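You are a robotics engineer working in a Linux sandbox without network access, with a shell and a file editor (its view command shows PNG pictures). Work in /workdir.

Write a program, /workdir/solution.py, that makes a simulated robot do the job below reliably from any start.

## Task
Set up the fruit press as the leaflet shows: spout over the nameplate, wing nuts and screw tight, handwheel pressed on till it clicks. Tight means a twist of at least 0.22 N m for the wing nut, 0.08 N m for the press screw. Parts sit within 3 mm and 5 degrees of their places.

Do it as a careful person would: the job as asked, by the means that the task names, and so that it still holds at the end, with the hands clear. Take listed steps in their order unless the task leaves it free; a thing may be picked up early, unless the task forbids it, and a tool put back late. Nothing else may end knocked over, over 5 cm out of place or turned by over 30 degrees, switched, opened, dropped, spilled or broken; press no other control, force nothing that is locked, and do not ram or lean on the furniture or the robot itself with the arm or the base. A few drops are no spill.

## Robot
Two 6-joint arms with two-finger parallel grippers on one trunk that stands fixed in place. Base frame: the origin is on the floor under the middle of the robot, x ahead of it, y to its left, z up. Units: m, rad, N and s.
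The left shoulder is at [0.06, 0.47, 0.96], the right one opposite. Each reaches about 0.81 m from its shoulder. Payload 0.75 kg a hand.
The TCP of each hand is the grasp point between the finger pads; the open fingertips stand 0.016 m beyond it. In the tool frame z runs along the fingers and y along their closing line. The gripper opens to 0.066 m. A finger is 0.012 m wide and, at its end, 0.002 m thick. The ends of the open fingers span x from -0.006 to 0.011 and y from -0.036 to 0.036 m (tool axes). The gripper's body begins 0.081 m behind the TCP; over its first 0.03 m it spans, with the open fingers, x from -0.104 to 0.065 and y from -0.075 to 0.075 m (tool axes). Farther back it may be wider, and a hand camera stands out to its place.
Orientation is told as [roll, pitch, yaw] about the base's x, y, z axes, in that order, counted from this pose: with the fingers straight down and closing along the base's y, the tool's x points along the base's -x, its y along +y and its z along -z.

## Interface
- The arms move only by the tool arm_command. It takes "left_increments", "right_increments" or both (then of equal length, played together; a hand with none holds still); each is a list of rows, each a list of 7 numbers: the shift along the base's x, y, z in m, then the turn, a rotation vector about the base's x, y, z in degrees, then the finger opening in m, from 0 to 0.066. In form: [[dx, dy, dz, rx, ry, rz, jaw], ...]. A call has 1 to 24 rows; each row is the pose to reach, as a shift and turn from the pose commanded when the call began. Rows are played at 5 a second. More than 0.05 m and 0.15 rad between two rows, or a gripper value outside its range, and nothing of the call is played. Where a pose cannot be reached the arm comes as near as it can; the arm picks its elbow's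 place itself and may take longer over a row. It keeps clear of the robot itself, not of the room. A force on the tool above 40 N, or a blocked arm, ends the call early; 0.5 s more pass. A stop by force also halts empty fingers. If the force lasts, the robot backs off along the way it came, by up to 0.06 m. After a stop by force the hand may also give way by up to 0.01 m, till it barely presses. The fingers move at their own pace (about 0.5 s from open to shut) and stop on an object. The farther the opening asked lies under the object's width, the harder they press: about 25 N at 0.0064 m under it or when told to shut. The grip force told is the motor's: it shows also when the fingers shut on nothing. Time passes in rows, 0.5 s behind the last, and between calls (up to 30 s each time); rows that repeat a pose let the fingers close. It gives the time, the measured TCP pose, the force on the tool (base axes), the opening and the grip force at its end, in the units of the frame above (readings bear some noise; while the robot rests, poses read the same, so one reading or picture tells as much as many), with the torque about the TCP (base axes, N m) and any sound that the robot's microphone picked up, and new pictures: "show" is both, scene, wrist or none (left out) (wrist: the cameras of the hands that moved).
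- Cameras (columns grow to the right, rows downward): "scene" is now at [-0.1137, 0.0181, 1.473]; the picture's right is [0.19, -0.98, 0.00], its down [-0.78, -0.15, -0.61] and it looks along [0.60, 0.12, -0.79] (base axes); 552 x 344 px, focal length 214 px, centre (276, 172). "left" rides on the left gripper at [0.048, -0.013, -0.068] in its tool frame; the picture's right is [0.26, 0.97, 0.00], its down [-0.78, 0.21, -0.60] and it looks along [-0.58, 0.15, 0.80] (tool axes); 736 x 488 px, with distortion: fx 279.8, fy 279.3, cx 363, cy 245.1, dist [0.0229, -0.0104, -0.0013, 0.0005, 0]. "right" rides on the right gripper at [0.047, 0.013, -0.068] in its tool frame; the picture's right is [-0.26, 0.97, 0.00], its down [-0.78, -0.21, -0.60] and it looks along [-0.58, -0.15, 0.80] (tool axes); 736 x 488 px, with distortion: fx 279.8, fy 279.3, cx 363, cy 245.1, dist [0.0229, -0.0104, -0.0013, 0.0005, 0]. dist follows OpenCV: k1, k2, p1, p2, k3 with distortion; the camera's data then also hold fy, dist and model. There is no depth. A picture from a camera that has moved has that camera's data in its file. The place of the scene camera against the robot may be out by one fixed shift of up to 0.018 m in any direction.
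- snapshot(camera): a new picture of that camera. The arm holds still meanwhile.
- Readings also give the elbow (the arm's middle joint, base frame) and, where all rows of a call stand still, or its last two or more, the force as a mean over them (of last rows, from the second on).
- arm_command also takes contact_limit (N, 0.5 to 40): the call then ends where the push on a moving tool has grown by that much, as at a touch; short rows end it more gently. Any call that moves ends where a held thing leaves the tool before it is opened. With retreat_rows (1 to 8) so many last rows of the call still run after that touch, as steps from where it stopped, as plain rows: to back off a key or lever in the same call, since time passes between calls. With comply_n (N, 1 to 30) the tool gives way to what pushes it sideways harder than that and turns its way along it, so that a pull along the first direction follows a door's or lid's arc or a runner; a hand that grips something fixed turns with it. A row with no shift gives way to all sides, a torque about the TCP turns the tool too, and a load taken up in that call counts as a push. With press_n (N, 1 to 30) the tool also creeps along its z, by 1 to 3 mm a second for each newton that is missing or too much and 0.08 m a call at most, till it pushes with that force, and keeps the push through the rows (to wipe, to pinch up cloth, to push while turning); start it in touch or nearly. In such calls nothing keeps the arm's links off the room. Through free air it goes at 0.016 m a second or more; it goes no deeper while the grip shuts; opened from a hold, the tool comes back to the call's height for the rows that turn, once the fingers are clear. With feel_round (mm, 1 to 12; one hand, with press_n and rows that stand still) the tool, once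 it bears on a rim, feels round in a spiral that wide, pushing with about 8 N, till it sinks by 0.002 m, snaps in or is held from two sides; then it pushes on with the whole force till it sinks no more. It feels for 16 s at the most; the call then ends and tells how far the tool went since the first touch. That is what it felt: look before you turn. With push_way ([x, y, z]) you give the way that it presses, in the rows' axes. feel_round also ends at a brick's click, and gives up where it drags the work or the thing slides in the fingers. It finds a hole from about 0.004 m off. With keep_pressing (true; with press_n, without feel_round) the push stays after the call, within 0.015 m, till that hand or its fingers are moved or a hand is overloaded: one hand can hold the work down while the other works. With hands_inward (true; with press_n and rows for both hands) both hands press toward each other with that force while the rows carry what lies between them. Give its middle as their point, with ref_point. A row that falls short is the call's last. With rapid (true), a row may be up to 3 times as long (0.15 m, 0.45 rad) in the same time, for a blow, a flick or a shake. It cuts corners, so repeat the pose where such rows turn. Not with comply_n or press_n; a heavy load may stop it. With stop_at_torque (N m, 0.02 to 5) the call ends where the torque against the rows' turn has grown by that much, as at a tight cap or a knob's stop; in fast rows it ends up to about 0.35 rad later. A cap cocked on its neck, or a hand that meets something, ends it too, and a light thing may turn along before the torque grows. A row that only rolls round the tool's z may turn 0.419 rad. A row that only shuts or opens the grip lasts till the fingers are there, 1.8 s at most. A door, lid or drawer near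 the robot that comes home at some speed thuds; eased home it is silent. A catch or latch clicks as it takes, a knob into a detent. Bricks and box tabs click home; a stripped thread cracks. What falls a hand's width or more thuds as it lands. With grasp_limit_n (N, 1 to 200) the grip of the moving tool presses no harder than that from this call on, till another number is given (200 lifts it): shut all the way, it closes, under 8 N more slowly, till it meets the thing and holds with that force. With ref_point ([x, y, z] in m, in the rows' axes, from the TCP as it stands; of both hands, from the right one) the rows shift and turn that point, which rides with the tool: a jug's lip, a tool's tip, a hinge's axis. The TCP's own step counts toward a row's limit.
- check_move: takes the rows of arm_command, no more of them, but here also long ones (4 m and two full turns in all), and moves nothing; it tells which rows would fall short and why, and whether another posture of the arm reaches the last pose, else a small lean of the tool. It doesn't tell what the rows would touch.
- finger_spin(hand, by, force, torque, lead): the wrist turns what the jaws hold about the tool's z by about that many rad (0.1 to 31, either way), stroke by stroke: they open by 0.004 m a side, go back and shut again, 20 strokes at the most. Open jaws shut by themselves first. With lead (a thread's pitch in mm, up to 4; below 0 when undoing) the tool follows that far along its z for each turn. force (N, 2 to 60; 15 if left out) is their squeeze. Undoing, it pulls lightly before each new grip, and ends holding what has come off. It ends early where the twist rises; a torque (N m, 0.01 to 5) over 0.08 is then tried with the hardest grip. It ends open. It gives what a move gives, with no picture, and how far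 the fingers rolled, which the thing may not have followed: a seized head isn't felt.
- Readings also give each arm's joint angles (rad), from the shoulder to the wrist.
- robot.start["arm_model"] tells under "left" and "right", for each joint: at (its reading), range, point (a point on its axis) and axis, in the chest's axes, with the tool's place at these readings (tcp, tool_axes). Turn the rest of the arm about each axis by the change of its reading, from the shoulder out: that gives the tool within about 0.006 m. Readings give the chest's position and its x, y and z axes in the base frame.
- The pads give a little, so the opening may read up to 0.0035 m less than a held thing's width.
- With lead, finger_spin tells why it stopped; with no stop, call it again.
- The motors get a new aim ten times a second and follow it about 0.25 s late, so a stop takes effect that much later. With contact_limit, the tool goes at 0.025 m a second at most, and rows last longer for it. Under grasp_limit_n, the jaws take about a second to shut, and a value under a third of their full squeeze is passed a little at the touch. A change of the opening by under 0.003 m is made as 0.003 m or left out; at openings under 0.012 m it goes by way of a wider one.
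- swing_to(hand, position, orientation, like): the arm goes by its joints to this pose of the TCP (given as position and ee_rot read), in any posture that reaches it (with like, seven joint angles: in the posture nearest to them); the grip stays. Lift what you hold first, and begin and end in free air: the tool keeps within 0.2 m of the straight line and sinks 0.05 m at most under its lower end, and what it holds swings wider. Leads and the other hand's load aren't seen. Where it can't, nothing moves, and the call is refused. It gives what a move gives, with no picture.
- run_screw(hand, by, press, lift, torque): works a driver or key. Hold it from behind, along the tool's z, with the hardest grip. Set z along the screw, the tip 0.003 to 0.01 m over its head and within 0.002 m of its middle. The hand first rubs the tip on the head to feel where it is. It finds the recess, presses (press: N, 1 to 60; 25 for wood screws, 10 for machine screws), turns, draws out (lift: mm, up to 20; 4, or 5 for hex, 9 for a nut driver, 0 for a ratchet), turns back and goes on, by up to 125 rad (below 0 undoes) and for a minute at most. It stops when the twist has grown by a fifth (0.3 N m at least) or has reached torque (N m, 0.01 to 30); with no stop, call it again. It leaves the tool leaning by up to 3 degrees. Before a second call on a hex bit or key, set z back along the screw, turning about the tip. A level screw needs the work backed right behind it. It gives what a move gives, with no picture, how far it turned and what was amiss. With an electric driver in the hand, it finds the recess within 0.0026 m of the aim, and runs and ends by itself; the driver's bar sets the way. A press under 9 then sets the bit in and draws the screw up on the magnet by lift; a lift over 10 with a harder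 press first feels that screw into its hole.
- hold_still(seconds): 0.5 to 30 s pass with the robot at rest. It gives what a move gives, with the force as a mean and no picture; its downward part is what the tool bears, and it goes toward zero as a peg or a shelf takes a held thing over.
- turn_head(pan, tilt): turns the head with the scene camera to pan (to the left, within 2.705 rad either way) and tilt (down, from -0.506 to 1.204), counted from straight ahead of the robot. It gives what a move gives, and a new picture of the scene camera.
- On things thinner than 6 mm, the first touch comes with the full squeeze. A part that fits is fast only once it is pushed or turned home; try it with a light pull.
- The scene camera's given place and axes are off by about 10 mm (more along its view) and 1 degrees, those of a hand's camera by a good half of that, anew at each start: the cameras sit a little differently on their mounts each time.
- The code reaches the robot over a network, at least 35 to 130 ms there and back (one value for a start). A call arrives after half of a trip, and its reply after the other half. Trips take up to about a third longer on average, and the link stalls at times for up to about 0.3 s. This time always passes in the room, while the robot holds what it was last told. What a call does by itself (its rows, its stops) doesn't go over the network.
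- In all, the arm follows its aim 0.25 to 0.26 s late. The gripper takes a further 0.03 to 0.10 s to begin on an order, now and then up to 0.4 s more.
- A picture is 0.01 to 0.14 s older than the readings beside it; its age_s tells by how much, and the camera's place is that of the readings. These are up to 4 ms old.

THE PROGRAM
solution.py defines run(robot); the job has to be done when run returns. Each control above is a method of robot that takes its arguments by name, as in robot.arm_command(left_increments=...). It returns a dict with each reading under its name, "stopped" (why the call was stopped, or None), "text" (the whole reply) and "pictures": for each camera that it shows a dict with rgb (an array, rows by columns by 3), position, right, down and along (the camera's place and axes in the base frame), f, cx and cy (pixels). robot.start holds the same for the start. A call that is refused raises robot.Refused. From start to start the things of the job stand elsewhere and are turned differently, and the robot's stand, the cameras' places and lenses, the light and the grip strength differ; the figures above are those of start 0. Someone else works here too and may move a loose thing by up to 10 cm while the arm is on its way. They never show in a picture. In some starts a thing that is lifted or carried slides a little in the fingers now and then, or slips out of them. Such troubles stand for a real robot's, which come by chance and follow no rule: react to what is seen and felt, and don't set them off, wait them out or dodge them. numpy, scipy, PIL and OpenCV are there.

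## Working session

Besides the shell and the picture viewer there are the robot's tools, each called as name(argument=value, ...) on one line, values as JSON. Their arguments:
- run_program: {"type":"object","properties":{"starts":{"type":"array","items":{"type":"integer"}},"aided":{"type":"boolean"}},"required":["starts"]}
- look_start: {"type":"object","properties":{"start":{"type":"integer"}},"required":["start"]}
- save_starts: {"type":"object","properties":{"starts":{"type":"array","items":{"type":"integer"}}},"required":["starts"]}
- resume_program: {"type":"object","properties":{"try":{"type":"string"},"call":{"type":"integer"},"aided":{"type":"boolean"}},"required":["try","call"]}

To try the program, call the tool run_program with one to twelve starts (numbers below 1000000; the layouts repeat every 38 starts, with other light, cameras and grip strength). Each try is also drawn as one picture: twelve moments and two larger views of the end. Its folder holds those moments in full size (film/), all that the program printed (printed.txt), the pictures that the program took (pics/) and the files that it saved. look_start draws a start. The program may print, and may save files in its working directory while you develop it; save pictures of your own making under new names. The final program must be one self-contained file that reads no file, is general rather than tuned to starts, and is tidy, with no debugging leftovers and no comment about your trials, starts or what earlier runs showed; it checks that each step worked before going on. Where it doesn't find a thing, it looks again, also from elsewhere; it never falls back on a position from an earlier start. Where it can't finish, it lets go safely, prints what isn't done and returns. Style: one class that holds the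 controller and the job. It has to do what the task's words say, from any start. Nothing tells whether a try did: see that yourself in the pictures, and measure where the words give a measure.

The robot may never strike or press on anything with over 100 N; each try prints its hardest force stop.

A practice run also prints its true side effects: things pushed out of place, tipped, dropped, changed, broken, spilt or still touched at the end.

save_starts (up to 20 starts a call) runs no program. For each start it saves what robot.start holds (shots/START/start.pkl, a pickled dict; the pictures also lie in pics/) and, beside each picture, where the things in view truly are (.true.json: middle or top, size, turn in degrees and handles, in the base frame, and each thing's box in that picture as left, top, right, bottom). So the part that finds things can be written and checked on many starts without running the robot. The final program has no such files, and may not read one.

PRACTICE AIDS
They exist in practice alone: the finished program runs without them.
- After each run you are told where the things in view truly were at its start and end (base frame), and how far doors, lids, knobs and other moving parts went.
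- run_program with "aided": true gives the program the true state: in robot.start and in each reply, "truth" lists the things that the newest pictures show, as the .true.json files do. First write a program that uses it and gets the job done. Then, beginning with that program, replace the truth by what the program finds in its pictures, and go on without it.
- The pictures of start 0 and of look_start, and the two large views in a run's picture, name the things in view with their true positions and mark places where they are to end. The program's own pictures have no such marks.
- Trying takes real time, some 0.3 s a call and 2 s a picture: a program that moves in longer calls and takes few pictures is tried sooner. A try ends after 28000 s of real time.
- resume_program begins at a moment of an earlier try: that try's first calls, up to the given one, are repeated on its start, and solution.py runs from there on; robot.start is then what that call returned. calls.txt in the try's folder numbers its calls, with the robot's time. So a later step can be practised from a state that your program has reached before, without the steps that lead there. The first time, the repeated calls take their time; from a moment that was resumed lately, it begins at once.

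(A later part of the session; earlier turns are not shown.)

```bash
cd /workdir; cat src/g_job*; cat dev/build.py
```

```text
    # ------------------------------------------------------------ the steps of the job

    def place_of(self, name, entering=False):
        """Where a part belongs on the press; on its way in, it keeps to the middle of its mate."""
        place = self.where["base"] @ at(self.studs.get(name, 0.0), 0, PARTS[name].seat)
        if name in MATES:
            mate, height, share = MATES[name]
            place[:2, 3] += max(share, 0.8 * entering) * (apply(self.where[mate], [0, 0, height]) - place[:3, 3])[:2]
        return place

    def in_seat(self, name, pose):
        """Whether a part at this pose is down in its place, and at most has to be centred there."""
        miss = offset(self.place_of(name), pose) if name in FREE and self.fitted == list(ORDER[:ORDER.index(name)]) else np.ones(6)
        return np.hypot(*miss[:2]) < 0.006 and miss[2] < 0.004 and tilt_of(pose) < 0.075

    def look_round(self, hand, names):
        """Takes a picture, to see how the load is held and where these parts are; gives their fits."""
        view = self.picture(hand)
        if self.held[hand]:
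            need(self.check_hold(hand, view).score > 0.4, f"the {self.held[hand].name} is not held as it should be")
        return [self.sight(hand, view, name) for name in names]

    def guides(self, name):
        """The parts that show the way to a part's place."""
        mates = [MATES[name][0]] if name in MATES else []
        return ["base"] + [other for other in ("pan", "beam") if other in self.fitted + mates and other not in mates][-1:] + mates

    def press(self, hand, force, rows, **options):
        """Pushes straight down with a force."""
        self.call("arm_command", **{hand + "_increments": [[0.0] * 6 + [float(self.jaw[hand])]] * rows},
                  press_n=force, push_way=[0.0, 0.0, -1.0], **options)
        self.lose_aim(hand)

    def goals(self, name):
        """The poses in which a part may be put on the press; on a thread it may begin at any turn."""
        place = self.where["base"] @ at(self.studs.get(name, 0.0), 0, PARTS[name].seat + PARTS[name].proud)
        return self.alike(name, place, 0 if name in THREADS else None)

    def share_studs(self):
        """Gives each nut its stud, such that both are easy to carry."""
        def cost(studs):
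            self.studs = studs
            return sum(min(self.plan_carry(name, self.goals(name)).cost, 50) for name in NUTS)

        self.studs = min((dict(zip(NUTS, STUDS)), dict(zip(NUTS, STUDS[::-1]))), key=cost)

    def bring(self, name):
        """Fetches a part; gives the hand that holds it and the turn that it is to have in its place."""
        if name in NUTS and not self.studs:
            self.find_missing()
            self.share_studs()
        carry = self.fetch(name, self.goals(name))
        yaw, period = yaw_of(inverse(self.where["base"]) @ carry.goal), PARTS[name].period
        return carry.hand, rot_z(yaw - (wrap(yaw, period) if period and name not in THREADS else 0))

    def held_over(self, hand, name, turn, height):
        """The tool pose that holds a part so high over its place."""
        place = self.place_of(name, height > PARTS[name].proud + 0.003)
        return raised(place @ turn @ inverse(self.held[hand].pose), height)

    def line_up(self, hand, name, turn):
        """Carries the held part to just above its place."""
        goal, entry, scores = functools.partial(self.held_over, hand, name, turn), PARTS[name].entry, []
        self.travel(hand, self.standoff(hand, goal(0), entry + 0.03))
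        for height in (0.014, 0.004):
            scores += [fit.score for fit in self.look_round(hand, self.guides(name)) if fit.count]
            need(max(scores, default=1) > 0.4, "the press is not where it was")
            self.descend(hand, goal(entry + height))
        self.settle(hand, goal(entry + 0.004))

    def lower(self, hand, name, turn):
        """Lowers the held part into its place, feeling round where it catches, and centres it within its play."""
        goal, spec = functools.partial(self.held_over, hand, name, turn), PARTS[name]
        for _ in range(3):
            self.descend(hand, goal(max(spec.proud, spec.entry - 0.012)), 0.005)
            if self.force(hand)[2] < 6 and self.descend(hand, goal(spec.proud + 0.004), 0.01) < 0.003:
                self.descend(hand, goal(-0.002), 0.005)
            self.look_round(hand, [])
            height = offset(self.place_of(name), self.tool(hand) @ self.held[hand].pose)[2]
            if height < spec.proud + 0.003:
                for _ in range(8 * (name in FREE)):
                    miss = offset(self.tool(hand), goal(min(max(height, 0) + 0.001, spec.proud + 0.003)))
                    if np.hypot(*miss[:2]) > 0.0008 or abs(miss[5]) > 0.03:
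                        self.nudge(hand, miss, CLOSE)
                return
            self.press(hand, 8, 2, feel_round=4)
            self.loosen(0.002)
            self.look_round(hand, self.guides(name))
        need(False, f"the {name} does not go into its place")

    def seated(self, hand, name, proud):
        """Looks whether a part sits in its place, at most so proud; in doubt, from other sides too."""
        seen, start = False, self.where[name]
        for turn in (None, 0.0, 0.7, -0.7):
            if turn is not None and not self.look_at(hand, start[:3, 3], 0.2, turn, 0.3):
                continue
            view = self.picture(hand)
            fit = [self.sight(hand, view, other, 0.65) for other in self.guides(name) + [name]][-1]
            if not fit.good and not seen and turn is not None:
                self.note(name, start, STRAY)
                fit = self.sight(hand, view, name, 0.65)
            if fit.good and fit.count >= 25:
                seen, miss, tilt = True, between(self.place_of(name), self.where[name]), tilt_of(self.where[name])
                yaw = wrap(miss[5], PARTS[name].period) if name in ("pan", "beam") else 0.0
                self.log('SEATED', name, mm(miss), np.degrees(tilt))
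                aside = max(np.hypot(*miss[:2]), np.hypot(*between(self.where["base"], self.where[name])[:2]) * (name in FREE))
                if aside < 0.0025 and miss[2] < proud + 0.0027 and max(tilt, abs(yaw)) < (0.13 if name in NUTS else 0.075):
                    return True
        if not seen:
            self.lose(name, start[:3, 3])
        return False

    def put_on(self, name):
        """Puts a part in its place, and checks it there."""
        proud = 0.0 if name == "bag" else 1.3 * PARTS[name].proud
        if not (self.on_press(name) and self.seated(self.nearest(self.where[name][:3, 3]), name, proud)):
            hand, turn = self.bring(name)
            self.clicked = False
            self.look_round(hand, [])
            if not self.in_seat(name, self.tool(hand) @ self.held[hand].pose):
                self.line_up(hand, name, turn)
            self.lower(hand, name, turn)
            self.let_go(hand)
            self.rise(hand, 0.06)
            self.loosen(0.0005)
            need(self.seated(hand, name, proud), f"the {name} does not sit in its place")
        self.fitted.append(name)

    def twist(self, hand):
        """The torque that resists a clockwise roll of the downward tool."""
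        return self.reading[hand + "_ft_torque"][2]

    def upright_grip(self, hand, name, wrist):
        """The tool straight above a nut or the screw and flat on its sides, with the wrist near this angle."""
        thread = THREADS[name]
        spot = apply(self.where[name], [0, 0, thread.height])
        tips = max(spot[2], self.where["beam"][2, 3] + thread.floor)
        pose = pointing((*spot[:2], tips + 0.017), yaw_of(self.where[name]) + thread.turn)
        wrist = max(wrist, LOWEST[5] + thread.flats / 2 - 0.1)
        return pose @ rot_z(round((wrist - self.angles_for(hand, pose)[5]) / thread.flats) * thread.flats)

    def stroke(self, hand, thread, proud):
        """Rolls the wrist on to the end of its range, or till the torque is there: slowly near the seat, and by small
        steps for a while after any resistance."""
        wary, near = 0, self.joints(hand)[5] + (proud - 0.0012) / thread.pitch * 2 * PI
        for _ in range(120):
            left, free = np.array([HIGHEST[5] - 0.35, near]) - self.joints(hand)[5]
            wary = 10 if self.twist(hand) > 0.14 else wary - 1
            if self.twist(hand) >= thread.torque or left < (-0.3 if wary > 0 else 0.05):
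                return
            if wary > 0:
                self.play(hand, [self.aim[hand] @ rot_z(0.03)] * 3)
                self.log('more', self.twist(hand), self.joints(hand)[5], backward(hand, self.aim[hand])[5])
            elif not self.roll(hand, self.resting(hand), min(left, max(free, thread.creep)), 0.14 if free > 0.5 else 0.05,
                               stop_at_torque=0.12):
                wary = 4

    def sight_turned(self, hand, name, turned):
        """Looks at a nut or the screw after a stroke, which it may have followed only in part."""
        thread, view = THREADS[name], self.picture(hand)
        self.loosen(0.0003)
        self.sight(hand, view, "beam")
        pose = self.where[name] @ at(z=-thread.pitch * turned / (2 * PI), yaw=-turned)
        poses = [pose @ rot_z(slip) for slip in np.arange(0, thread.flats, 0.09)]
        need(self.sight_among(hand, view, name, poses, [0.001] * 3 + [0.02, 0.02, 0.12]), f"the {name} is not on its thread")
        return (inverse(self.where["beam"]) @ self.where[name])[2, 3] - PARTS[name].seat + PARTS["beam"].seat

    def tighten(self, name):
        """Turns a nut or the screw down, stroke by stroke, till it is in its seat and takes the torque."""
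        hand, thread, turned = self.nearest(self.where[name][:3, 3]), THREADS[name], 0.0
        first = LOWEST[5] + 0.1 + thread.flats / 2
        self.stand_by(hand)
        self.jaw[hand] = 0.054
        self.travel(hand, self.standoff(hand, self.upright_grip(hand, name, first), 0.045))
        self.look_round(hand, ["base"])
        proud = self.sight_turned(hand, name, 0.0)
        self.settle(hand, raised(self.upright_grip(hand, name, self.joints(hand)[5]), 0.025), FAIR, 2)
        self.descend(hand, self.upright_grip(hand, name, self.joints(hand)[5]))
        for _ in range(30):
            grip = self.upright_grip(hand, name, self.joints(hand)[5])
            if not self.settle(hand, grip, LOOSE, 3):
                need(self.settle(hand, grip, 2 * LOOSE, 3), f"the hand does not come to rest at the {name}")
            self.set_jaw(hand, 0.0)
            need(EMPTY < self.width(hand) < 0.029, f"the {name} is not between the fingers")
            start = self.joints(hand)[5]
            self.stroke(hand, thread, proud)
            tight, turned = self.twist(hand) >= thread.torque, self.joints(hand)[5] - start
            self.log('STROKE', round(turned, 2), self.twist(hand), round(proud * 1e3, 1), self.force(hand), self.width(hand))
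            self.relax(hand)
            self.set_jaw(hand, 0.054)
            if not tight:
                self.settle(hand, frame(self.tool(hand)[:3, :3], grip[:3, 3] + 0.008 * UP), 2 * LOOSE, 3)
                flats = (self.joints(hand)[5] - LOWEST[5] - 0.1) // thread.flats
                self.roll(hand, self.aim[hand], -flats * thread.flats, 0.4)
            proud = self.sight_turned(hand, name, turned)
            if tight:
                self.rise(hand, 0.06)
                need(self.seated(hand, name, 0.0), f"the {name} binds short of its seat")
                return
        need(False, f"the {name} does not get tight")

    def click_home(self):
        """Presses on the handwheel's hub with the shut fingertips, harder and harder, till it clicks."""
        def goal(height):
            hub = apply(self.where["wheel"], [0, 0, 0.0184 + height])
            return pointing(hub, self.bearing(hand, hub)) @ at(-0.004, 0, -0.017)

        hand = self.nearest(self.where["wheel"][:3, 3])
        if not self.clicked:
            self.stand_by(hand)
            self.travel(hand, self.standoff(hand, goal(0), 0.04))
            need(self.look_round(hand, ["base", "beam", "wheel"])[-1].good, "the handwheel is not where it was")
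            self.set_jaw(hand, 0.0)
            self.settle(hand, goal(0.008), FAIR, 4)
            self.descend(hand, goal(-0.003), 0.004)
            for force in (12, 20, 26, 30):
                if not self.clicked:
                    self.press(hand, force, 10)
            for _ in range(8):
                if not self.clicked and self.force(hand)[2] < 35:
                    self.nudge(hand, np.r_[0, 0, -0.005, 0, 0, 0], learn=1.0)
            self.rise(hand, 0.05)
            self.set_jaw(hand, OPEN)
        need(self.clicked, "the handwheel does not click")
        need(self.seated(hand, "wheel", 0.0), "the handwheel does not sit in its place")

    # ------------------------------------------------------------ the whole job

    def free_hand(self, hand):
        """After a mishap: takes the strain off a hand, and lays its load back, or else aside, or notes it as lost."""
        load = self.held[hand]
        self.relax(hand)
        if load and self.width(hand) < EMPTY:
            spot, self.held[hand] = (self.tool(hand) @ load.pose)[:3, 3], None
            if aloft(load.name, load.source) and np.hypot(*(spot - load.source[:3, 3])[:2]) < 0.01:
                self.note(load.name, load.source, [0.002, 0.002, 0.003, 0.03, 0.03, 0.1])
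            else:
                self.lose(load.name, spot)
            load = None
        if not load:
            self.set_jaw(hand, min(self.width(hand) + 0.02, OPEN))
        if self.tool(hand)[2, 3] < 1.0:
            self.rise(hand, max(0.05, PARTS[load.name].entry + 0.01) if load else 0.05)
        if load:
            pose, load.returnable = load.source if load.returnable else self.spare_pose(hand), False
            self.set_down(hand, pose)

    def find_press(self):
        """Looks whether the base has been shifted, and moves what stands on it along."""
        before = self.where["base"]
        hand, doubt = self.nearest(before[:3, 3]), [0.006, 0.006, 0.0004, 0.002, 0.002, 0.05]
        for turn in (0.0, 0.8, -0.8):
            if self.look_at(hand, apply(before, [0, 0, 0.06]), 0.33, turn, 0.4):
                view = self.picture(hand)
                if self.sight(hand, view, "base", 0.68).good or self.sight_among(hand, view, "base", [before], doubt):
                    break
                if self.search(hand, view, "base", before[:3, 3], 0.2):
                    self.note("base", min(self.alike("base", self.where["base"]), key=lambda pose: abs(between(before, pose)[5])), doubt)
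                    self.sight(hand, view, "base")
                    break
        for name in [name for name in self.fitted if name in self.where]:
            self.note(name, self.where["base"] @ inverse(before) @ self.where[name], [0.001] * 3 + [0.01, 0.01, 0.03])

    def attempt(self, title, action, tries):
        """Tries a step, clearing up after each mishap; tells whether it worked."""
        for count in range(tries):
            try:
                if count:
                    self.clear_up()
                action()
                self.mark(title.split()[-1] + title[0])
                return True
            except (RuntimeError, self.robot.Refused, np.linalg.LinAlgError) as trouble:
                print(f"{title}: {trouble}")
                self.log('TROUBLE', title, trouble)
        return False

    def clear_up(self):
        for hand in HANDS:
            if self.held[hand] or np.linalg.norm(offset(self.measured(hand), PARKED[hand])[:3]) > 0.08:
                self.mishaps[hand].append(self.tool(hand))
                self.free_hand(hand)
        if "base" in self.where:
            self.find_press()

    def withdraw(self):
        """Ends with empty hands, clear of everything."""
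        for hand in HANDS:
            if self.held[hand]:
                self.free_hand(hand)
            self.park(hand)

    def steps(self):
        yield "find the parts", self.survey
        yield "draw the base within reach", self.tow
        yield "find the nameplate", self.face_base
        for name in ORDER:
            yield f"put on the {name}", functools.partial(self.put_on, name)
            if name in THREADS:
                yield f"tighten the {name}", functools.partial(self.tighten, name)
        yield "press the handwheel home", self.click_home

    def work(self, skip=0):
        steps = list(self.steps())[skip:]
        while steps and self.attempt(*steps[0], 6):
            steps.pop(0)
        self.attempt("withdraw", self.withdraw, 3)
        print("Not done: " + "; ".join(title for title, _ in steps) if steps else "The fruit press is set up.")


def run(robot):
    FruitPress(robot).work()
"assembles the self-contained solution from src/"
import glob,re,sys,ast
text='\n\n'.join(open(f).read().strip('\n')+'\n' for f in sorted(glob.glob('/workdir/src/*.py')))
text='\n'.join(l for l in text.split('\n') if not l.lstrip().startswith(('self.log(','self.mark(')))
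text=text.replace('def work(self, skip=0):','def work(self):').replace('list(self.steps())[skip:]','list(self.steps())')
text=re.sub(r'\n{3,}(?=    \S)','\n\n',text);text=re.sub(r'\n{4,}','\n\n\n',text)
ast.parse(text);assert 'mm(' not in text and '.log(\'' not in text
out=sys.argv[1] if len(sys.argv)>1 else '/workdir/solution.py'
open(out,'w').write(text);print(out,len(text.split('\n')),'lines; longest',max(map(len,text.split('\n'))))
```

```bash
cd /workdir; cat src/e_ctl.py
```

```text
class FruitPress:
    """The controller of both arms, and the job."""

    def __init__(self, robot):
        self.robot = robot
        self.reading = robot.start
        self.aim = {hand: self.measured(hand) for hand in HANDS}
        self.jaw = dict.fromkeys(HANDS, OPEN)
        self.lens = {hand: inverse(self.measured(hand)) @ camera_pose(robot.start["pictures"][hand]) for hand in HANDS}
        self.held = dict.fromkeys(HANDS)
        self.seat_known = dict.fromkeys(HANDS, False)
        self.mishaps = {hand: [] for hand in HANDS}
        self.where, self.lost, self.hints, self.followed, self.studs = {}, {}, [], [], {}
        self.chance = np.random.default_rng(0)
        self.fitted, self.table, self.votes, self.clicked = [], None, 0.0, False
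        self.slots = {name: slice(36 + 6 * i, 42 + 6 * i) for i, name in enumerate(PARTS)}
        self.slots.update(left=slice(0, 18), right=slice(18, 36))
        self.error = {hand: np.zeros(18) for hand in HANDS}
        self.spread = np.diag(np.r_[ARM_DOUBT, ARM_DOUBT, np.ones(6 * len(PARTS))] ** 2)
        self.last_seen_from = {hand: self.measured(hand) for hand in HANDS}

    # ------------------------------------------------------------ readings and calibration

    def call(self, name, **arguments):
        reply = getattr(self.robot, name)(**arguments)
        if "left_position" in reply:
            self.reading = reply
        self.clicked |= any(sound in str(reply.get("heard")) for sound in ("snap", "click"))
        return reply

    def measured(self, hand):
        axes = Rotation.from_euler("xyz", self.reading[hand + "_ee_rot"]).as_matrix()
        return frame(axes, self.reading[hand + "_position"]) @ rot_y(PI)

    def joints(self, hand):
        return np.delete(self.reading[hand + "_joint angles"], 2) * MIRROR[hand]

    def width(self, hand):
        return self.reading[hand + "_gripper_width"]

    def force(self, hand):
        return np.array(self.reading[hand + "_force"])

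    def tool(self, hand, error=None):
        """Where the tool truly is."""
        error = self.error[hand] if error is None else error
        q = self.joints(hand)
        read = self.measured(hand) @ inverse(forward(hand, q))
        return read @ forward(hand, q + error[JOINTS]) @ step(error[REMAINDER])

    def seat(self, hand, error=None):
        """The camera in the tool's frame."""
        return self.lens[hand] @ step((self.error[hand] if error is None else error)[SEAT])

    def angles_for(self, hand, pose):
        """The joint readings at which the tool truly has this pose."""
        error = self.error[hand]
        return backward(hand, pose @ step(-error[REMAINDER])) - error[JOINTS]

    def note(self, name, pose, doubt, within=EYE):
        """Takes a part to be at this pose, with a doubt along and about the axes within which it has that pose."""
        slot, axes = self.slots[name], np.kron(np.eye(2), within[:3, :3])
        self.where[name] = pose
        self.spread[slot, :] = self.spread[:, slot] = 0
        self.spread[slot, slot] = axes.T @ np.diag(np.square(doubt)) @ axes

    def drift(self, hand):
        """Lets the remainder of the arm's error fade with the way gone since the last picture."""
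        way = between(self.last_seen_from[hand], self.measured(hand))
        keep = 0.97 * np.exp(-np.linalg.norm(way[:3]) / 0.15 - np.linalg.norm(way[3:]) / 0.6)
        fade = np.r_[np.ones(12), np.full(6, keep)]
        slot = self.slots[hand]
        self.error[hand] = self.error[hand] * fade
        self.spread[slot, :] *= fade[:, None]
        self.spread[:, slot] *= fade
        self.spread[slot, slot] += np.diag(np.r_[np.full(6, 4e-4), np.zeros(6), ARM_DOUBT[REMAINDER]] ** 2 * (1 - keep**2))
        self.last_seen_from[hand] = self.measured(hand)

    def on_press(self, name):
        return name in self.where and aloft(name, self.where[name])

    def loosen(self, shift, name="base"):
        """Allows for a part having slid so far; the press slides as a whole."""
        whole = name in ["base"] + self.fitted
        centre, rates = at(*self.where["base" if whole else name][:3, 3]), np.zeros((len(self.spread), 3))
        slides = [centre @ slide @ inverse(centre) for slide in (at(1e-5), at(y=1e-5), at(yaw=(7e-5 if whole else 2e-4)))]
        for other in ["base"] + list(filter(self.on_press, PARTS)) if whole else [name]:
            rates[self.slots[other]] = np.transpose([between(self.where[other], slide @ self.where[other]) for slide in slides])
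        self.spread += rates @ rates.T * (shift / 1e-5) ** 2

    def expect(self, hand, name):
        """A part's pose in the camera (the fingers' for None), and how that depends on the unknowns."""
        def pose_for(error):
            back = inverse(self.seat(hand, error))
            return back if name is None else back @ inverse(self.tool(hand, error)) @ self.where[name]

        pose = pose_for(self.error[hand])
        rates = np.zeros((6, len(self.spread)))
        rates[:, self.slots[hand]] = np.array([between(pose, pose_for(self.error[hand] + 1e-5 * e))
                                               for e in np.eye(18)]).T / 1e-5
        if name is not None:
            rates[:, self.slots[name]] = np.eye(6)
        return Record(pose=pose, rates=rates, spread=rates @ self.spread @ rates.T)

    def learn(self, expected, fit):
        """Shares out among the unknowns what a fit has shown."""
        gain = self.spread @ expected.rates.T @ np.linalg.inv(expected.spread)
        change = gain @ between(expected.pose, fit.pose)
        self.spread -= gain @ (expected.spread - np.linalg.inv(fit.information)) @ gain.T
        self.spread = (self.spread + self.spread.T) / 2
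        for hand in HANDS:
            self.error[hand] = self.error[hand] + change[self.slots[hand]]
        for name in self.where:
            self.restate(name, step(change[self.slots[name]]))

    def restate(self, name, change):
        """Moves a part's frame, and its doubt with it."""
        slot, rates = self.slots[name], carried(change)
        self.where[name] = self.where[name] @ change
        self.spread[slot, :] = rates @ self.spread[slot, :]
        self.spread[:, slot] = self.spread[:, slot] @ rates.T

    def find_fingers(self, hand, view):
        """Calibrates the camera's seat on the outline of the open fingers."""
        shape, expected = finger_edges(self.width(hand) / MM), self.expect(hand, None)
        _, points, _, normals = visible_edges(view, shape, expected.pose)
        shifts = np.mgrid[-12:13, -12:13, -12:13].reshape(3, -1).T * 1.3 * MM
        match = agreement(view, project(view, apply(expected.pose, points[::3] + shifts[:, None])), normals[::3])
        start = expected.pose @ at(*shifts[match.argmax()])
        fit = fit_edges(view, shape, start, expected.pose, np.linalg.inv(expected.spread))
        if fit.score > 0.85:
            self.learn(expected, fit)
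        return fit.score > 0.85

    # ------------------------------------------------------------ looking

    def picture(self, hand):
        """A picture from the hand's camera; where it is dark, the sum of several."""
        total = 0.0
        for _ in range(16):
            picture = self.call("snapshot", camera=hand)["pictures"][hand]
            total = total + np.asarray(picture["rgb"], np.float32)
            if total.mean() > 40 * (1 + (np.mean(picture["rgb"]) < 20)):
                break
        self.drift(hand)
        view = prepare({**picture, "rgb": total})
        view.keen = prepare({**picture, "rgb": total}, 2.0)
        if not self.seat_known[hand] and self.width(hand) > OPEN - 0.003:
            self.seat_known[hand] = self.find_fingers(hand, view)
        return view

    def screens(self, hand, but):
        """All that may hide a part from this hand's camera, in the camera's frame."""
        back = inverse(self.seat(hand))
        world = back @ inverse(self.tool(hand))
        things = [(PARTS[name].shape, world @ pose) for name, pose in self.where.items() if name != but]
        if self.held[hand] and self.held[hand].name != but:
            things.append((PARTS[self.held[hand].name].shape, back @ self.held[hand].pose))
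        return [(gripper(round(self.width(hand) / MM), False), back)] + things

    def unhidden(self, hand, view, but, points, margin):
        """Which points, given in the camera's frame, show in its picture."""
        shown = in_sight(view, points)
        for shape, pose in self.screens(hand, but):
            shown[shown] = ~hidden(shape, apply(inverse(pose), points[shown]), inverse(pose)[:3, 3], margin)
        return shown

    def match(self, hand, view, name, thorough=True):
        """Fits a part near where it is thought to be."""
        expected = self.expect(hand, name)
        fit = fit_part(view, name, expected.pose, expected.spread, self.screens(hand, name), thorough)
        fit.expected = expected
        return fit

    def sight(self, hand, view, name, least=0.55):
        """Takes over what a fit of the part shows, if it is good; the less of it shows, the better it has to be.
        Where the part does not show as expected, tries whether it has slid or the arm is farther off."""
        fit, before = self.match(hand, view, name), self.spread.copy()
        if fit.count > 50 and (fit.score < 0.72 or fit.surprise > 4.5):
            self.loosen(0.004, name)
            if not view.anchored:
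                self.spread[self.slots[hand], self.slots[hand]][REMAINDER, REMAINDER] += np.diag(2 * ARM_DOUBT[REMAINDER]) ** 2
            wider = self.match(hand, view, name)
            if wider.score > max(0.65, fit.score + (0.1 if fit.surprise < 4.5 else -0.03)):
                fit = wider
            else:
                self.spread = before
        fit.good = fit.score >= (least if fit.count >= 25 else 0.8) and fit.surprise < 6
        if fit.good:
            self.learn(fit.expected, fit)
            view.anchored |= fit.count > 100
        return fit

    def sight_among(self, hand, view, name, poses, doubt):
        """Takes a part to be near the one of these poses that fits best, the likeliest being the first."""
        scores = []
        for pose in poses:
            self.note(name, pose, doubt)
            fit = self.match(hand, view, name, len(poses) < 8)
            scores.append(fit.score * (fit.count >= 25 and fit.surprise < 4))
            if scores[-1] > 0.85:
                break
        self.note(name, poses[int(np.argmax(scores))], doubt)
        return self.sight(hand, view, name).good

    # ------------------------------------------------------------ moving

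    def play(self, hand, poses, **options):
        """Plays tool poses, given as readings; tells whether all of them were played."""
        for first in range(0, len(poses), 24):
            steps = [offset(self.aim[hand], pose) for pose in poses[first:first + 24]]
            rows = [[*map(float, s[:3]), *map(float, np.degrees(s[3:])), float(self.jaw[hand])] for s in steps]
            reply = self.call("arm_command", **{hand + "_increments": rows}, **options)
            if reply["stopped"] or "out of reach" in reply["text"]:
                self.lose_aim(hand)
                return False
            self.aim[hand] = moved(self.aim[hand], steps[-1])
        return True

    def lose_aim(self, hand):
        """After the robot has changed the command by itself, takes the one that holds the arm where it is."""
        self.aim[hand] = self.resting(hand)

    def resting(self, hand):
        """The command under which the joints rest where they are, urged neither way."""
        q = backward(hand, self.measured(hand))
        return forward(hand, q + (self.lag(hand, q, 1) + self.lag(hand, q, -1)) / 2)

    def relax(self, hand):
        self.push(hand, offset(self.aim[hand], self.resting(hand)))

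    def lag(self, hand, q, change):
        """How far the command has to lead joints that stick and sag, as they move this way."""
        span = np.hypot(*(forward(hand, q)[:3, 3] - SHOULDER[hand])[:2])
        return np.radians(np.where(change > 0, [0.1, -0.8 * span, -0.1, 0.1, 0.15, 0.1],
                                   [-0.1, -3.6 * span, -0.75, -0.1, -0.2, -0.1]))

    def correct(self, hand, goal, share):
        """Books a share of what the joints fell short by to the command, so that the next move makes up for it."""
        short = goal - backward(hand, self.measured(hand))
        self.aim[hand] = forward(hand, backward(hand, self.aim[hand]) - share * np.clip(short, -0.04, 0.04))

    def sweep(self, hand, postures):
        """Moves joint by joint through these postures; the shoulder lifts a stretched arm only slowly."""
        postures = [backward(hand, self.aim[hand])] + postures
        goal, change = postures[-1], postures[-1] - postures[-2]
        postures[-1] = goal + self.lag(hand, goal, change)
        poses, shoulder = [self.aim[hand]], postures[0][1]
        for a, b in zip(postures, postures[1:]):
            for share in np.linspace(0, 1, int(np.abs(b - a).max() / 0.01) + 2):
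                q = a + (b - a) * share
                pose = forward(hand, q)
                way = offset(poses[-1], pose)
                heavy = self.span(pose[:3, 3], [hand]) > 0.52 and shoulder - q[1] > (0.02 if self.held[hand] else 0.045)
                if np.linalg.norm(way[:3]) > 0.03 or np.linalg.norm(way[3:]) > 0.11 or share == 1 or heavy:
                    poses.append(pose)
                    shoulder = q[1]
        need(self.play(hand, poses[1:] + poses[-1:] * 2), "the arm was stopped on its way")
        self.correct(hand, goal, 0.5 * (np.abs(change) > 0.05))

    def push(self, hand, way, pace=0.015, **options):
        """Shifts and turns the command along a straight line."""
        count = int(max(np.linalg.norm(way[:3]) / pace, np.linalg.norm(way[3:]) / 0.1)) + 1
        poses = [moved(self.aim[hand], way * min(k / count, 1)) for k in range(1, count + 2)]
        return self.play(hand, poses, **options)

    def nudge(self, hand, way, care=FINE, learn=0.4, pace=0.015):
        """Shifts and turns the tool itself.  A way that is short beside the care spares the stickiest joints."""
        now = self.measured(hand)
        q = backward(hand, now)
        rates = np.array([offset(now, forward(hand, q + 1e-5 * e)) for e in np.eye(6)]).T / 1e-5 / care[:, None]
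        ease = np.radians([1, 0.25, 0.7, 1, 1, 1]) * max(1, np.abs(way / care).max() / 2, abs(way[2] / care[2]) * 2) ** 2
        weight = rates.T @ rates
        change = np.linalg.solve(weight + np.diag(ease**-2), weight @ (backward(hand, moved(now, way)) - q))
        moving = np.abs(change) > np.radians([0.03, 0.15, 0.08, 0.08, 0.06, 0.1])
        command = np.where(moving, q + change + self.lag(hand, q + change, change), backward(hand, self.aim[hand]))
        need(self.push(hand, offset(self.aim[hand], forward(hand, command)), pace), "the hand was stopped")
        self.correct(hand, q + change, learn * moving)

    def settle(self, hand, goal, care=FINE, tries=6):
        """Corrects the command till the tool rests at the goal, within the care."""
        for left in range(tries, -1, -1):
            miss = offset(self.tool(hand), goal)
            there = np.hypot(*miss[:2]) < care[0] and (np.abs(miss) < care).all()
            if there or not left:
                return there
            need(np.linalg.norm(miss[:3]) < 0.12, "the hand is far from its place")
            self.nudge(hand, miss, care)

    def roll(self, hand, start, angle, pace, **options):
        """Rolls the wrist alone by this angle, from a command."""
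        count = int(abs(angle) / pace) + 1
        return self.play(hand, [start @ rot_z(angle * min(k / count, 1)) for k in range(count + 2)], **options)

    def swing(self, hand, pose):
        """A move by the robot's own planner, after which the command is known exactly."""
        angles = Rotation.from_matrix((pose @ rot_y(PI))[:3, :3]).as_euler("xyz")
        self.call("swing_to", hand=hand, position=list(map(float, pose[:3, 3])), orientation=list(map(float, angles)))
        self.aim[hand] = pose

    def set_jaw(self, hand, opening, **options):
        self.jaw[hand] = opening
        return self.play(hand, [self.aim[hand]] * 2, **options)

    # ------------------------------------------------------------ keeping clear

    def obstacles(self, *but):
        clouds = [apply(pose, PARTS[name].shape.cloud) for name, pose in self.where.items() if name not in but]
        return np.vstack(clouds + [np.full((1, 3), 9.0)])

    def clearance(self, pose, jaw, points, load=None):
        """How far the gripper at this pose, with a load, keeps from these points and from the table."""
        bodies = [(gripper(round(jaw / MM)), pose)] + ([(PARTS[load.name].shape, pose @ load.pose)] if load else [])
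        least = 0.05
        for shape, place in bodies:
            local = apply(inverse(place), points)
            local = local[((local > shape.corners.min(0) - least) & (local < shape.corners.max(0) + least)).all(1)]
            least = min(least, distance(shape, local).min()) if len(local) else least
        return least

    def headroom(self, pose, jaw, platform=True, load=None):
        """How far the gripper and its load are above the table, and clear of the robot's own platform."""
        corners = apply(pose, gripper(round(jaw / MM)).corners)
        if load:
            corners = np.vstack([corners, apply(pose @ load.pose, PARTS[load.name].shape.corners)])
        beside = np.maximum(corners[:, 0] - PLATFORM[0], corners[:, 2] - PLATFORM[1]).min() if platform else np.inf
        return min(corners[:, 2].min() - TABLE, beside)

    def route(self, hand, start, end, margin):
        """The shortest way of postures from start to end past all known things; with a narrow margin it may sidestep."""
        points, load, jaw = self.obstacles(), self.held[hand], self.jaw[hand]

        def room(q):
            true = q + self.error[hand][JOINTS]
            pose = forward(hand, true)
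            return min(self.clearance(pose, jaw, points, load), self.headroom(pose, jaw, load=load),
                       forearm_clearance(hand, true, points))

        ends = [(forward(hand, q)[:3, 3], min(room(q), margin) - 0.003) for q in (start, end)]

        @functools.lru_cache(None)
        def clear(i, j):
            a, b = stops[i], stops[j]
            for share in np.linspace(0, 1, int(np.abs(b - a).max() / 0.03) + 2)[1:]:
                q = a + (b - a) * share
                spot = forward(hand, q)[:3, 3]
                if room(q) < min([margin] + [least + 0.15 * np.linalg.norm(spot - place) for place, least in ends]):
                    return False
            return True

        stops = [start, end]
        for q in (start, end):
            stops += [backward(hand, raised(forward(hand, q), height)) for height in (0.04, 0.09, 0.15)]
            stops += [q + np.array([0, -lift, 0, 0, 0.3 * lift, 0]) for lift in (0.1, 0.2, 0.35)]
            stops += [q + np.array([0, -1.4 * fold, fold, 0, 0.4 * fold, 0]) for fold in (0.3, 0.6, 0.9)]
            stops += [backward(hand, sidestep @ forward(hand, q)) for sidestep in SIDESTEPS if margin < 0.01]
        stops = stops[:2] + [q for q in stops[2:] if leeway(q) > -0.05]
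        poses = [forward(hand, q) for q in stops]
        queue, done = [(0.0, [0])], set()
        while queue:
            length, path = heapq.heappop(queue)
            if path[-1] in done or (len(path) > 1 and not clear(*path[-2:])):
                continue
            if path[-1] == 1:
                return [stops[i] for i in path[1:]]
            done.add(path[-1])
            for j in set(range(len(stops))) - done:
                way = offset(poses[path[-1]], poses[j])
                heapq.heappush(queue, (length + np.linalg.norm(way * [1, 1, 1, 0.1, 0.1, 0.1]) + 0.01, path + [j]))
        return None

    def travel(self, hand, goal):
        """Goes to a true pose on a way that keeps clear of all known things."""
        start, end = backward(hand, self.aim[hand]), self.angles_for(hand, goal)
        need(leeway(end) > -0.15, "a pose is out of reach")
        route = next(filter(None, (self.route(hand, start, end, margin) for margin in (0.03, 0.012, 0.006, 0.0))), None)
        need(route, "no free way")
        self.sweep(hand, route)

    def viewpoint(self, hand, target, reach, azimuth, lean, spin=0.0):
        """The tool pose that shows the target from this far, just beyond the fingertips."""
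        pose = pointing((0, 0, 0), azimuth, lean, spin)
        lens = self.lens[hand][:3, 3]
        return at(*(target - apply(pose, lens + reach * unit([-0.2, -8 * lens[1], 1])))) @ pose

    def bearing(self, hand, point):
        return np.arctan2(*(point - SHOULDER[hand])[1::-1])

    def park(self, hand):
        if np.linalg.norm(offset(self.measured(hand), PARKED[hand])[:3]) > 0.08:
            self.travel(hand, PARKED[hand])

    def stand_by(self, working):
        """Gets the other hand out of the way."""
        self.park(HANDS[working == HANDS[0]])
```

```bash
cd /workdir; tail -40 runs/045_start340/dev.txt | cut -c1-260; echo ------; tail -45 runs/045_start345/dev.txt | cut -c1-260
```

```text
818 sight left base 0.88 277 1.2 True [-0.2 -0.5  0.9]
818 sight left pan 0.93 243 0.9 True [ 0.  0. -0.]
818 sight left beam 1.0 67 0.7 True [0.  0.1 0. ]
818 sight left holder 0.96 75 0.1 True [-0.  0. -0.]
818 search left wheel 1.06 [ 0.724 -0.006  0.768] (False, np.float64(90.0))
820 sight left base 0.84 262 0.5 True [0.1 0.3 0.3]
820 sight left pan 0.96 79 0.6 True [-0.1 -0.   0.1]
820 sight left block 0.97 106 0.2 True [-0. -0. -0.]
820 sight left holder 1.0 50 0.4 True [0.1 0.  0. ]
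820 search left wheel 0.37 [0.157 0.312 0.768] (False, np.float64(90.0))
822 sight left block 0.95 106 0.8 True [ 0.5  0.4 -0.2]
822 search left wheel 0.72 [0.163 0.097 0.768] (False, np.float64(90.0))
824 sight left block 0.97 96 0.6 True [ 0.2  0.1 -0.4]
824 search left wheel 0.0  0.0
826 sight left base 0.75 12 0.8 False [0. 0. 0.]
826 search left wheel 0.0  0.0
829 sight right base 0.84 202 1.3 True [-0.3  0.1 -0.7]
829 sight right pan 0.91 135 0.5 True [ 0.   0.1 -0.1]
829 sight right beam 0.83 88 0.3 True [-0.  -0.  -0.1]
829 sight right bag 0.89 38 0.5 True [ 0.  -0.  -0.1]
829 search right wheel 1.87 [ 0.353 -0.387  0.74 ] (False, np.float64(0.0))
829 PLAN wheel right last 0.41 lean 6.0 drawback 0.0 0.5 s
831 search right wheel 0.0  0.0
831 TROUBLE get wheel the wheel could not be fetched
835 hold plate 0.16 123 [0. 0. 0. 0. 0. 0.] w 0.0657
836 STOP ["right hand out of reach, approached as far as the arm can: row 19 (row 19: the arm would meet the robot's body", 'stops so far: 2']
836 TROUBLE get wheel the arm was stopped on its way
840 hold plate 0.36 100 [0. 0. 0. 0. 0. 0.] w 0.0657
841 STOP ["right hand out of reach, approached as far as the arm can: row 2 (row 2: the arm would meet the robot's body; ", 'stops so far: 2']
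841 TROUBLE clear it the arm was stopped on its way
845 hold plate 0.53 103 [ 3.8  2.4  0.9  1.8 -2.6  1.3] w 0.0657
846 STOP ["right hand out of reach, approached as far as the arm can: row 3 (row 3: the arm would meet the robot's body; ", 'stops so far: 2']
846 TROUBLE clear it the arm was stopped on its way
848 OUT wheel []
852 hold plate 0.48 98 [0. 0. 0. 0. 0. 0.] w 0.0657
853 STOP ["right hand out of reach, approached as far as the arm can: row 3 (row 3: the arm would meet the robot's body; ", 'stops so far: 2']
853 TROUBLE withdraw the arm was stopped on its way
857 hold plate 0.53 117 [ 3.6  0.7  2.3  1.  -2.4  0.6] w 0.0657
858 STOP ["right hand out of reach, approached as far as the arm can: row 3 (row 3: the arm would meet the robot's body; ", 'stops so far: 2']
858 TROUBLE withdraw the arm was stopped on its way
------
930 sight right basket 0.79 145 0.5 True [-0.   0.   0.1]
930 sight right plate 0.74 132 0.4 True [ 0.  0. -0.]
930 sight right beam 0.97 63 0.3 True [-0.  -0.1 -0. ]
930 sight right nut1 0.72 69 0.1 True [ 0.  0. -0.]
930 sight right nut2 0.88 98 0.4 True [ 0.  -0.  -0.1]
930 sight right screw 0.43 43 0.4 False [0. 0. 0.]
930 search right wheel 0.72 [0.442 0.054 0.809] (True, np.float64(10.0))
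932 sight right base 0.84 340 0.5 True [-0.4 -0.3 -0.1]
932 sight right pan 0.86 190 0.5 True [-0.   0.1  0. ]
932 sight right basket 0.69 109 0.4 True [-0.1  0.  -0.1]
932 sight right plate 0.8 36 0.3 True [ 0.  -0.1  0. ]
932 sight right holder 0.94 33 0.3 True [ 0.  -0.  -0.1]
932 sight right nut1 0.84 98 0.3 True [-0.  -0.1  0. ]
932 sight right nut2 0.79 96 0.3 True [-0.1  0.1  0. ]
932 sight right screw 0.82 17 0.1 True [-0.  0. -0.]
932 search right wheel 0.69 [ 0.154 -0.186  0.768] (False, np.float64(90.0))
934 sight right base 0.95 61 0.7 True [ 0.4 -0.3 -0.1]
934 sight right pan 0.84 139 1.1 True [ 0.  -0.1 -0.2]
934 sight right basket 0.77 45 0.0 True [ 0. -0.  0.]
934 sight right holder 0.84 89 0.5 True [-0.2 -0.3  0.2]
934 sight right nut2 0.82 93 0.3 True [-0.1 -0.   0.1]
934 search right wheel 0.91 [ 0.155 -0.44   0.768] (False, np.float64(90.0))
936 sight right base 0.91 23 0.5 True [0.3 0.1 0.2]
936 sight right pan 0.57 14 0.3 False [0. 0. 0.]
936 sight right holder 0.95 106 1.3 True [ 0.1 -0.8  0.2]
936 sight right nut2 0.81 94 0.5 True [-0.  -0.1  0.1]
936 sight right screw 0.4 15 0.2 False [0. 0. 0.]
936 search right wheel 0.69 [ 0.461 -0.17   0.774] (True, np.float64(33.0))
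938 sight right base 0.79 140 0.5 True [ 1.  -0.4 -1. ]
938 sight right pan 0.95 89 0.2 True [-0.1  0.   0. ]
938 sight right basket 0.64 25 0.3 False [0. 0. 0.]
938 sight right holder 1.0 49 0.5 True [ 0.8 -0.1  0.2]
938 sight right nut2 0.78 96 0.5 True [-0.2 -0.1  0.3]
938 sight right screw 0.43 38 0.3 False [0. 0. 0.]
938 search right wheel 0.46 [ 0.47  -0.174  0.773] (True, np.float64(34.0))
940 sight right base 0.67 20 0.8 False [0. 0. 0.]
940 sight right holder 0.91 106 1.1 True [ 0.6 -0.5  0.5]
940 sight right nut2 0.75 91 0.2 True [0.1 0.  0. ]
940 search right wheel 0.52 [ 0.442 -0.173  0.774] (True, np.float64(37.0))
941 STOP ["right hand out of reach, approached as far as the arm can: row 2 (row 2: the arm would meet the robot's body; "]
941 TROUBLE get wheel the arm was stopped on its way
947 sight right base 0.77 360 0.5 True [ 0.3  0.4 -0.4]
947 MARK itc 1896.5 []
949 OUT wheel []
950 MARK withdraww 1902.6 []
```

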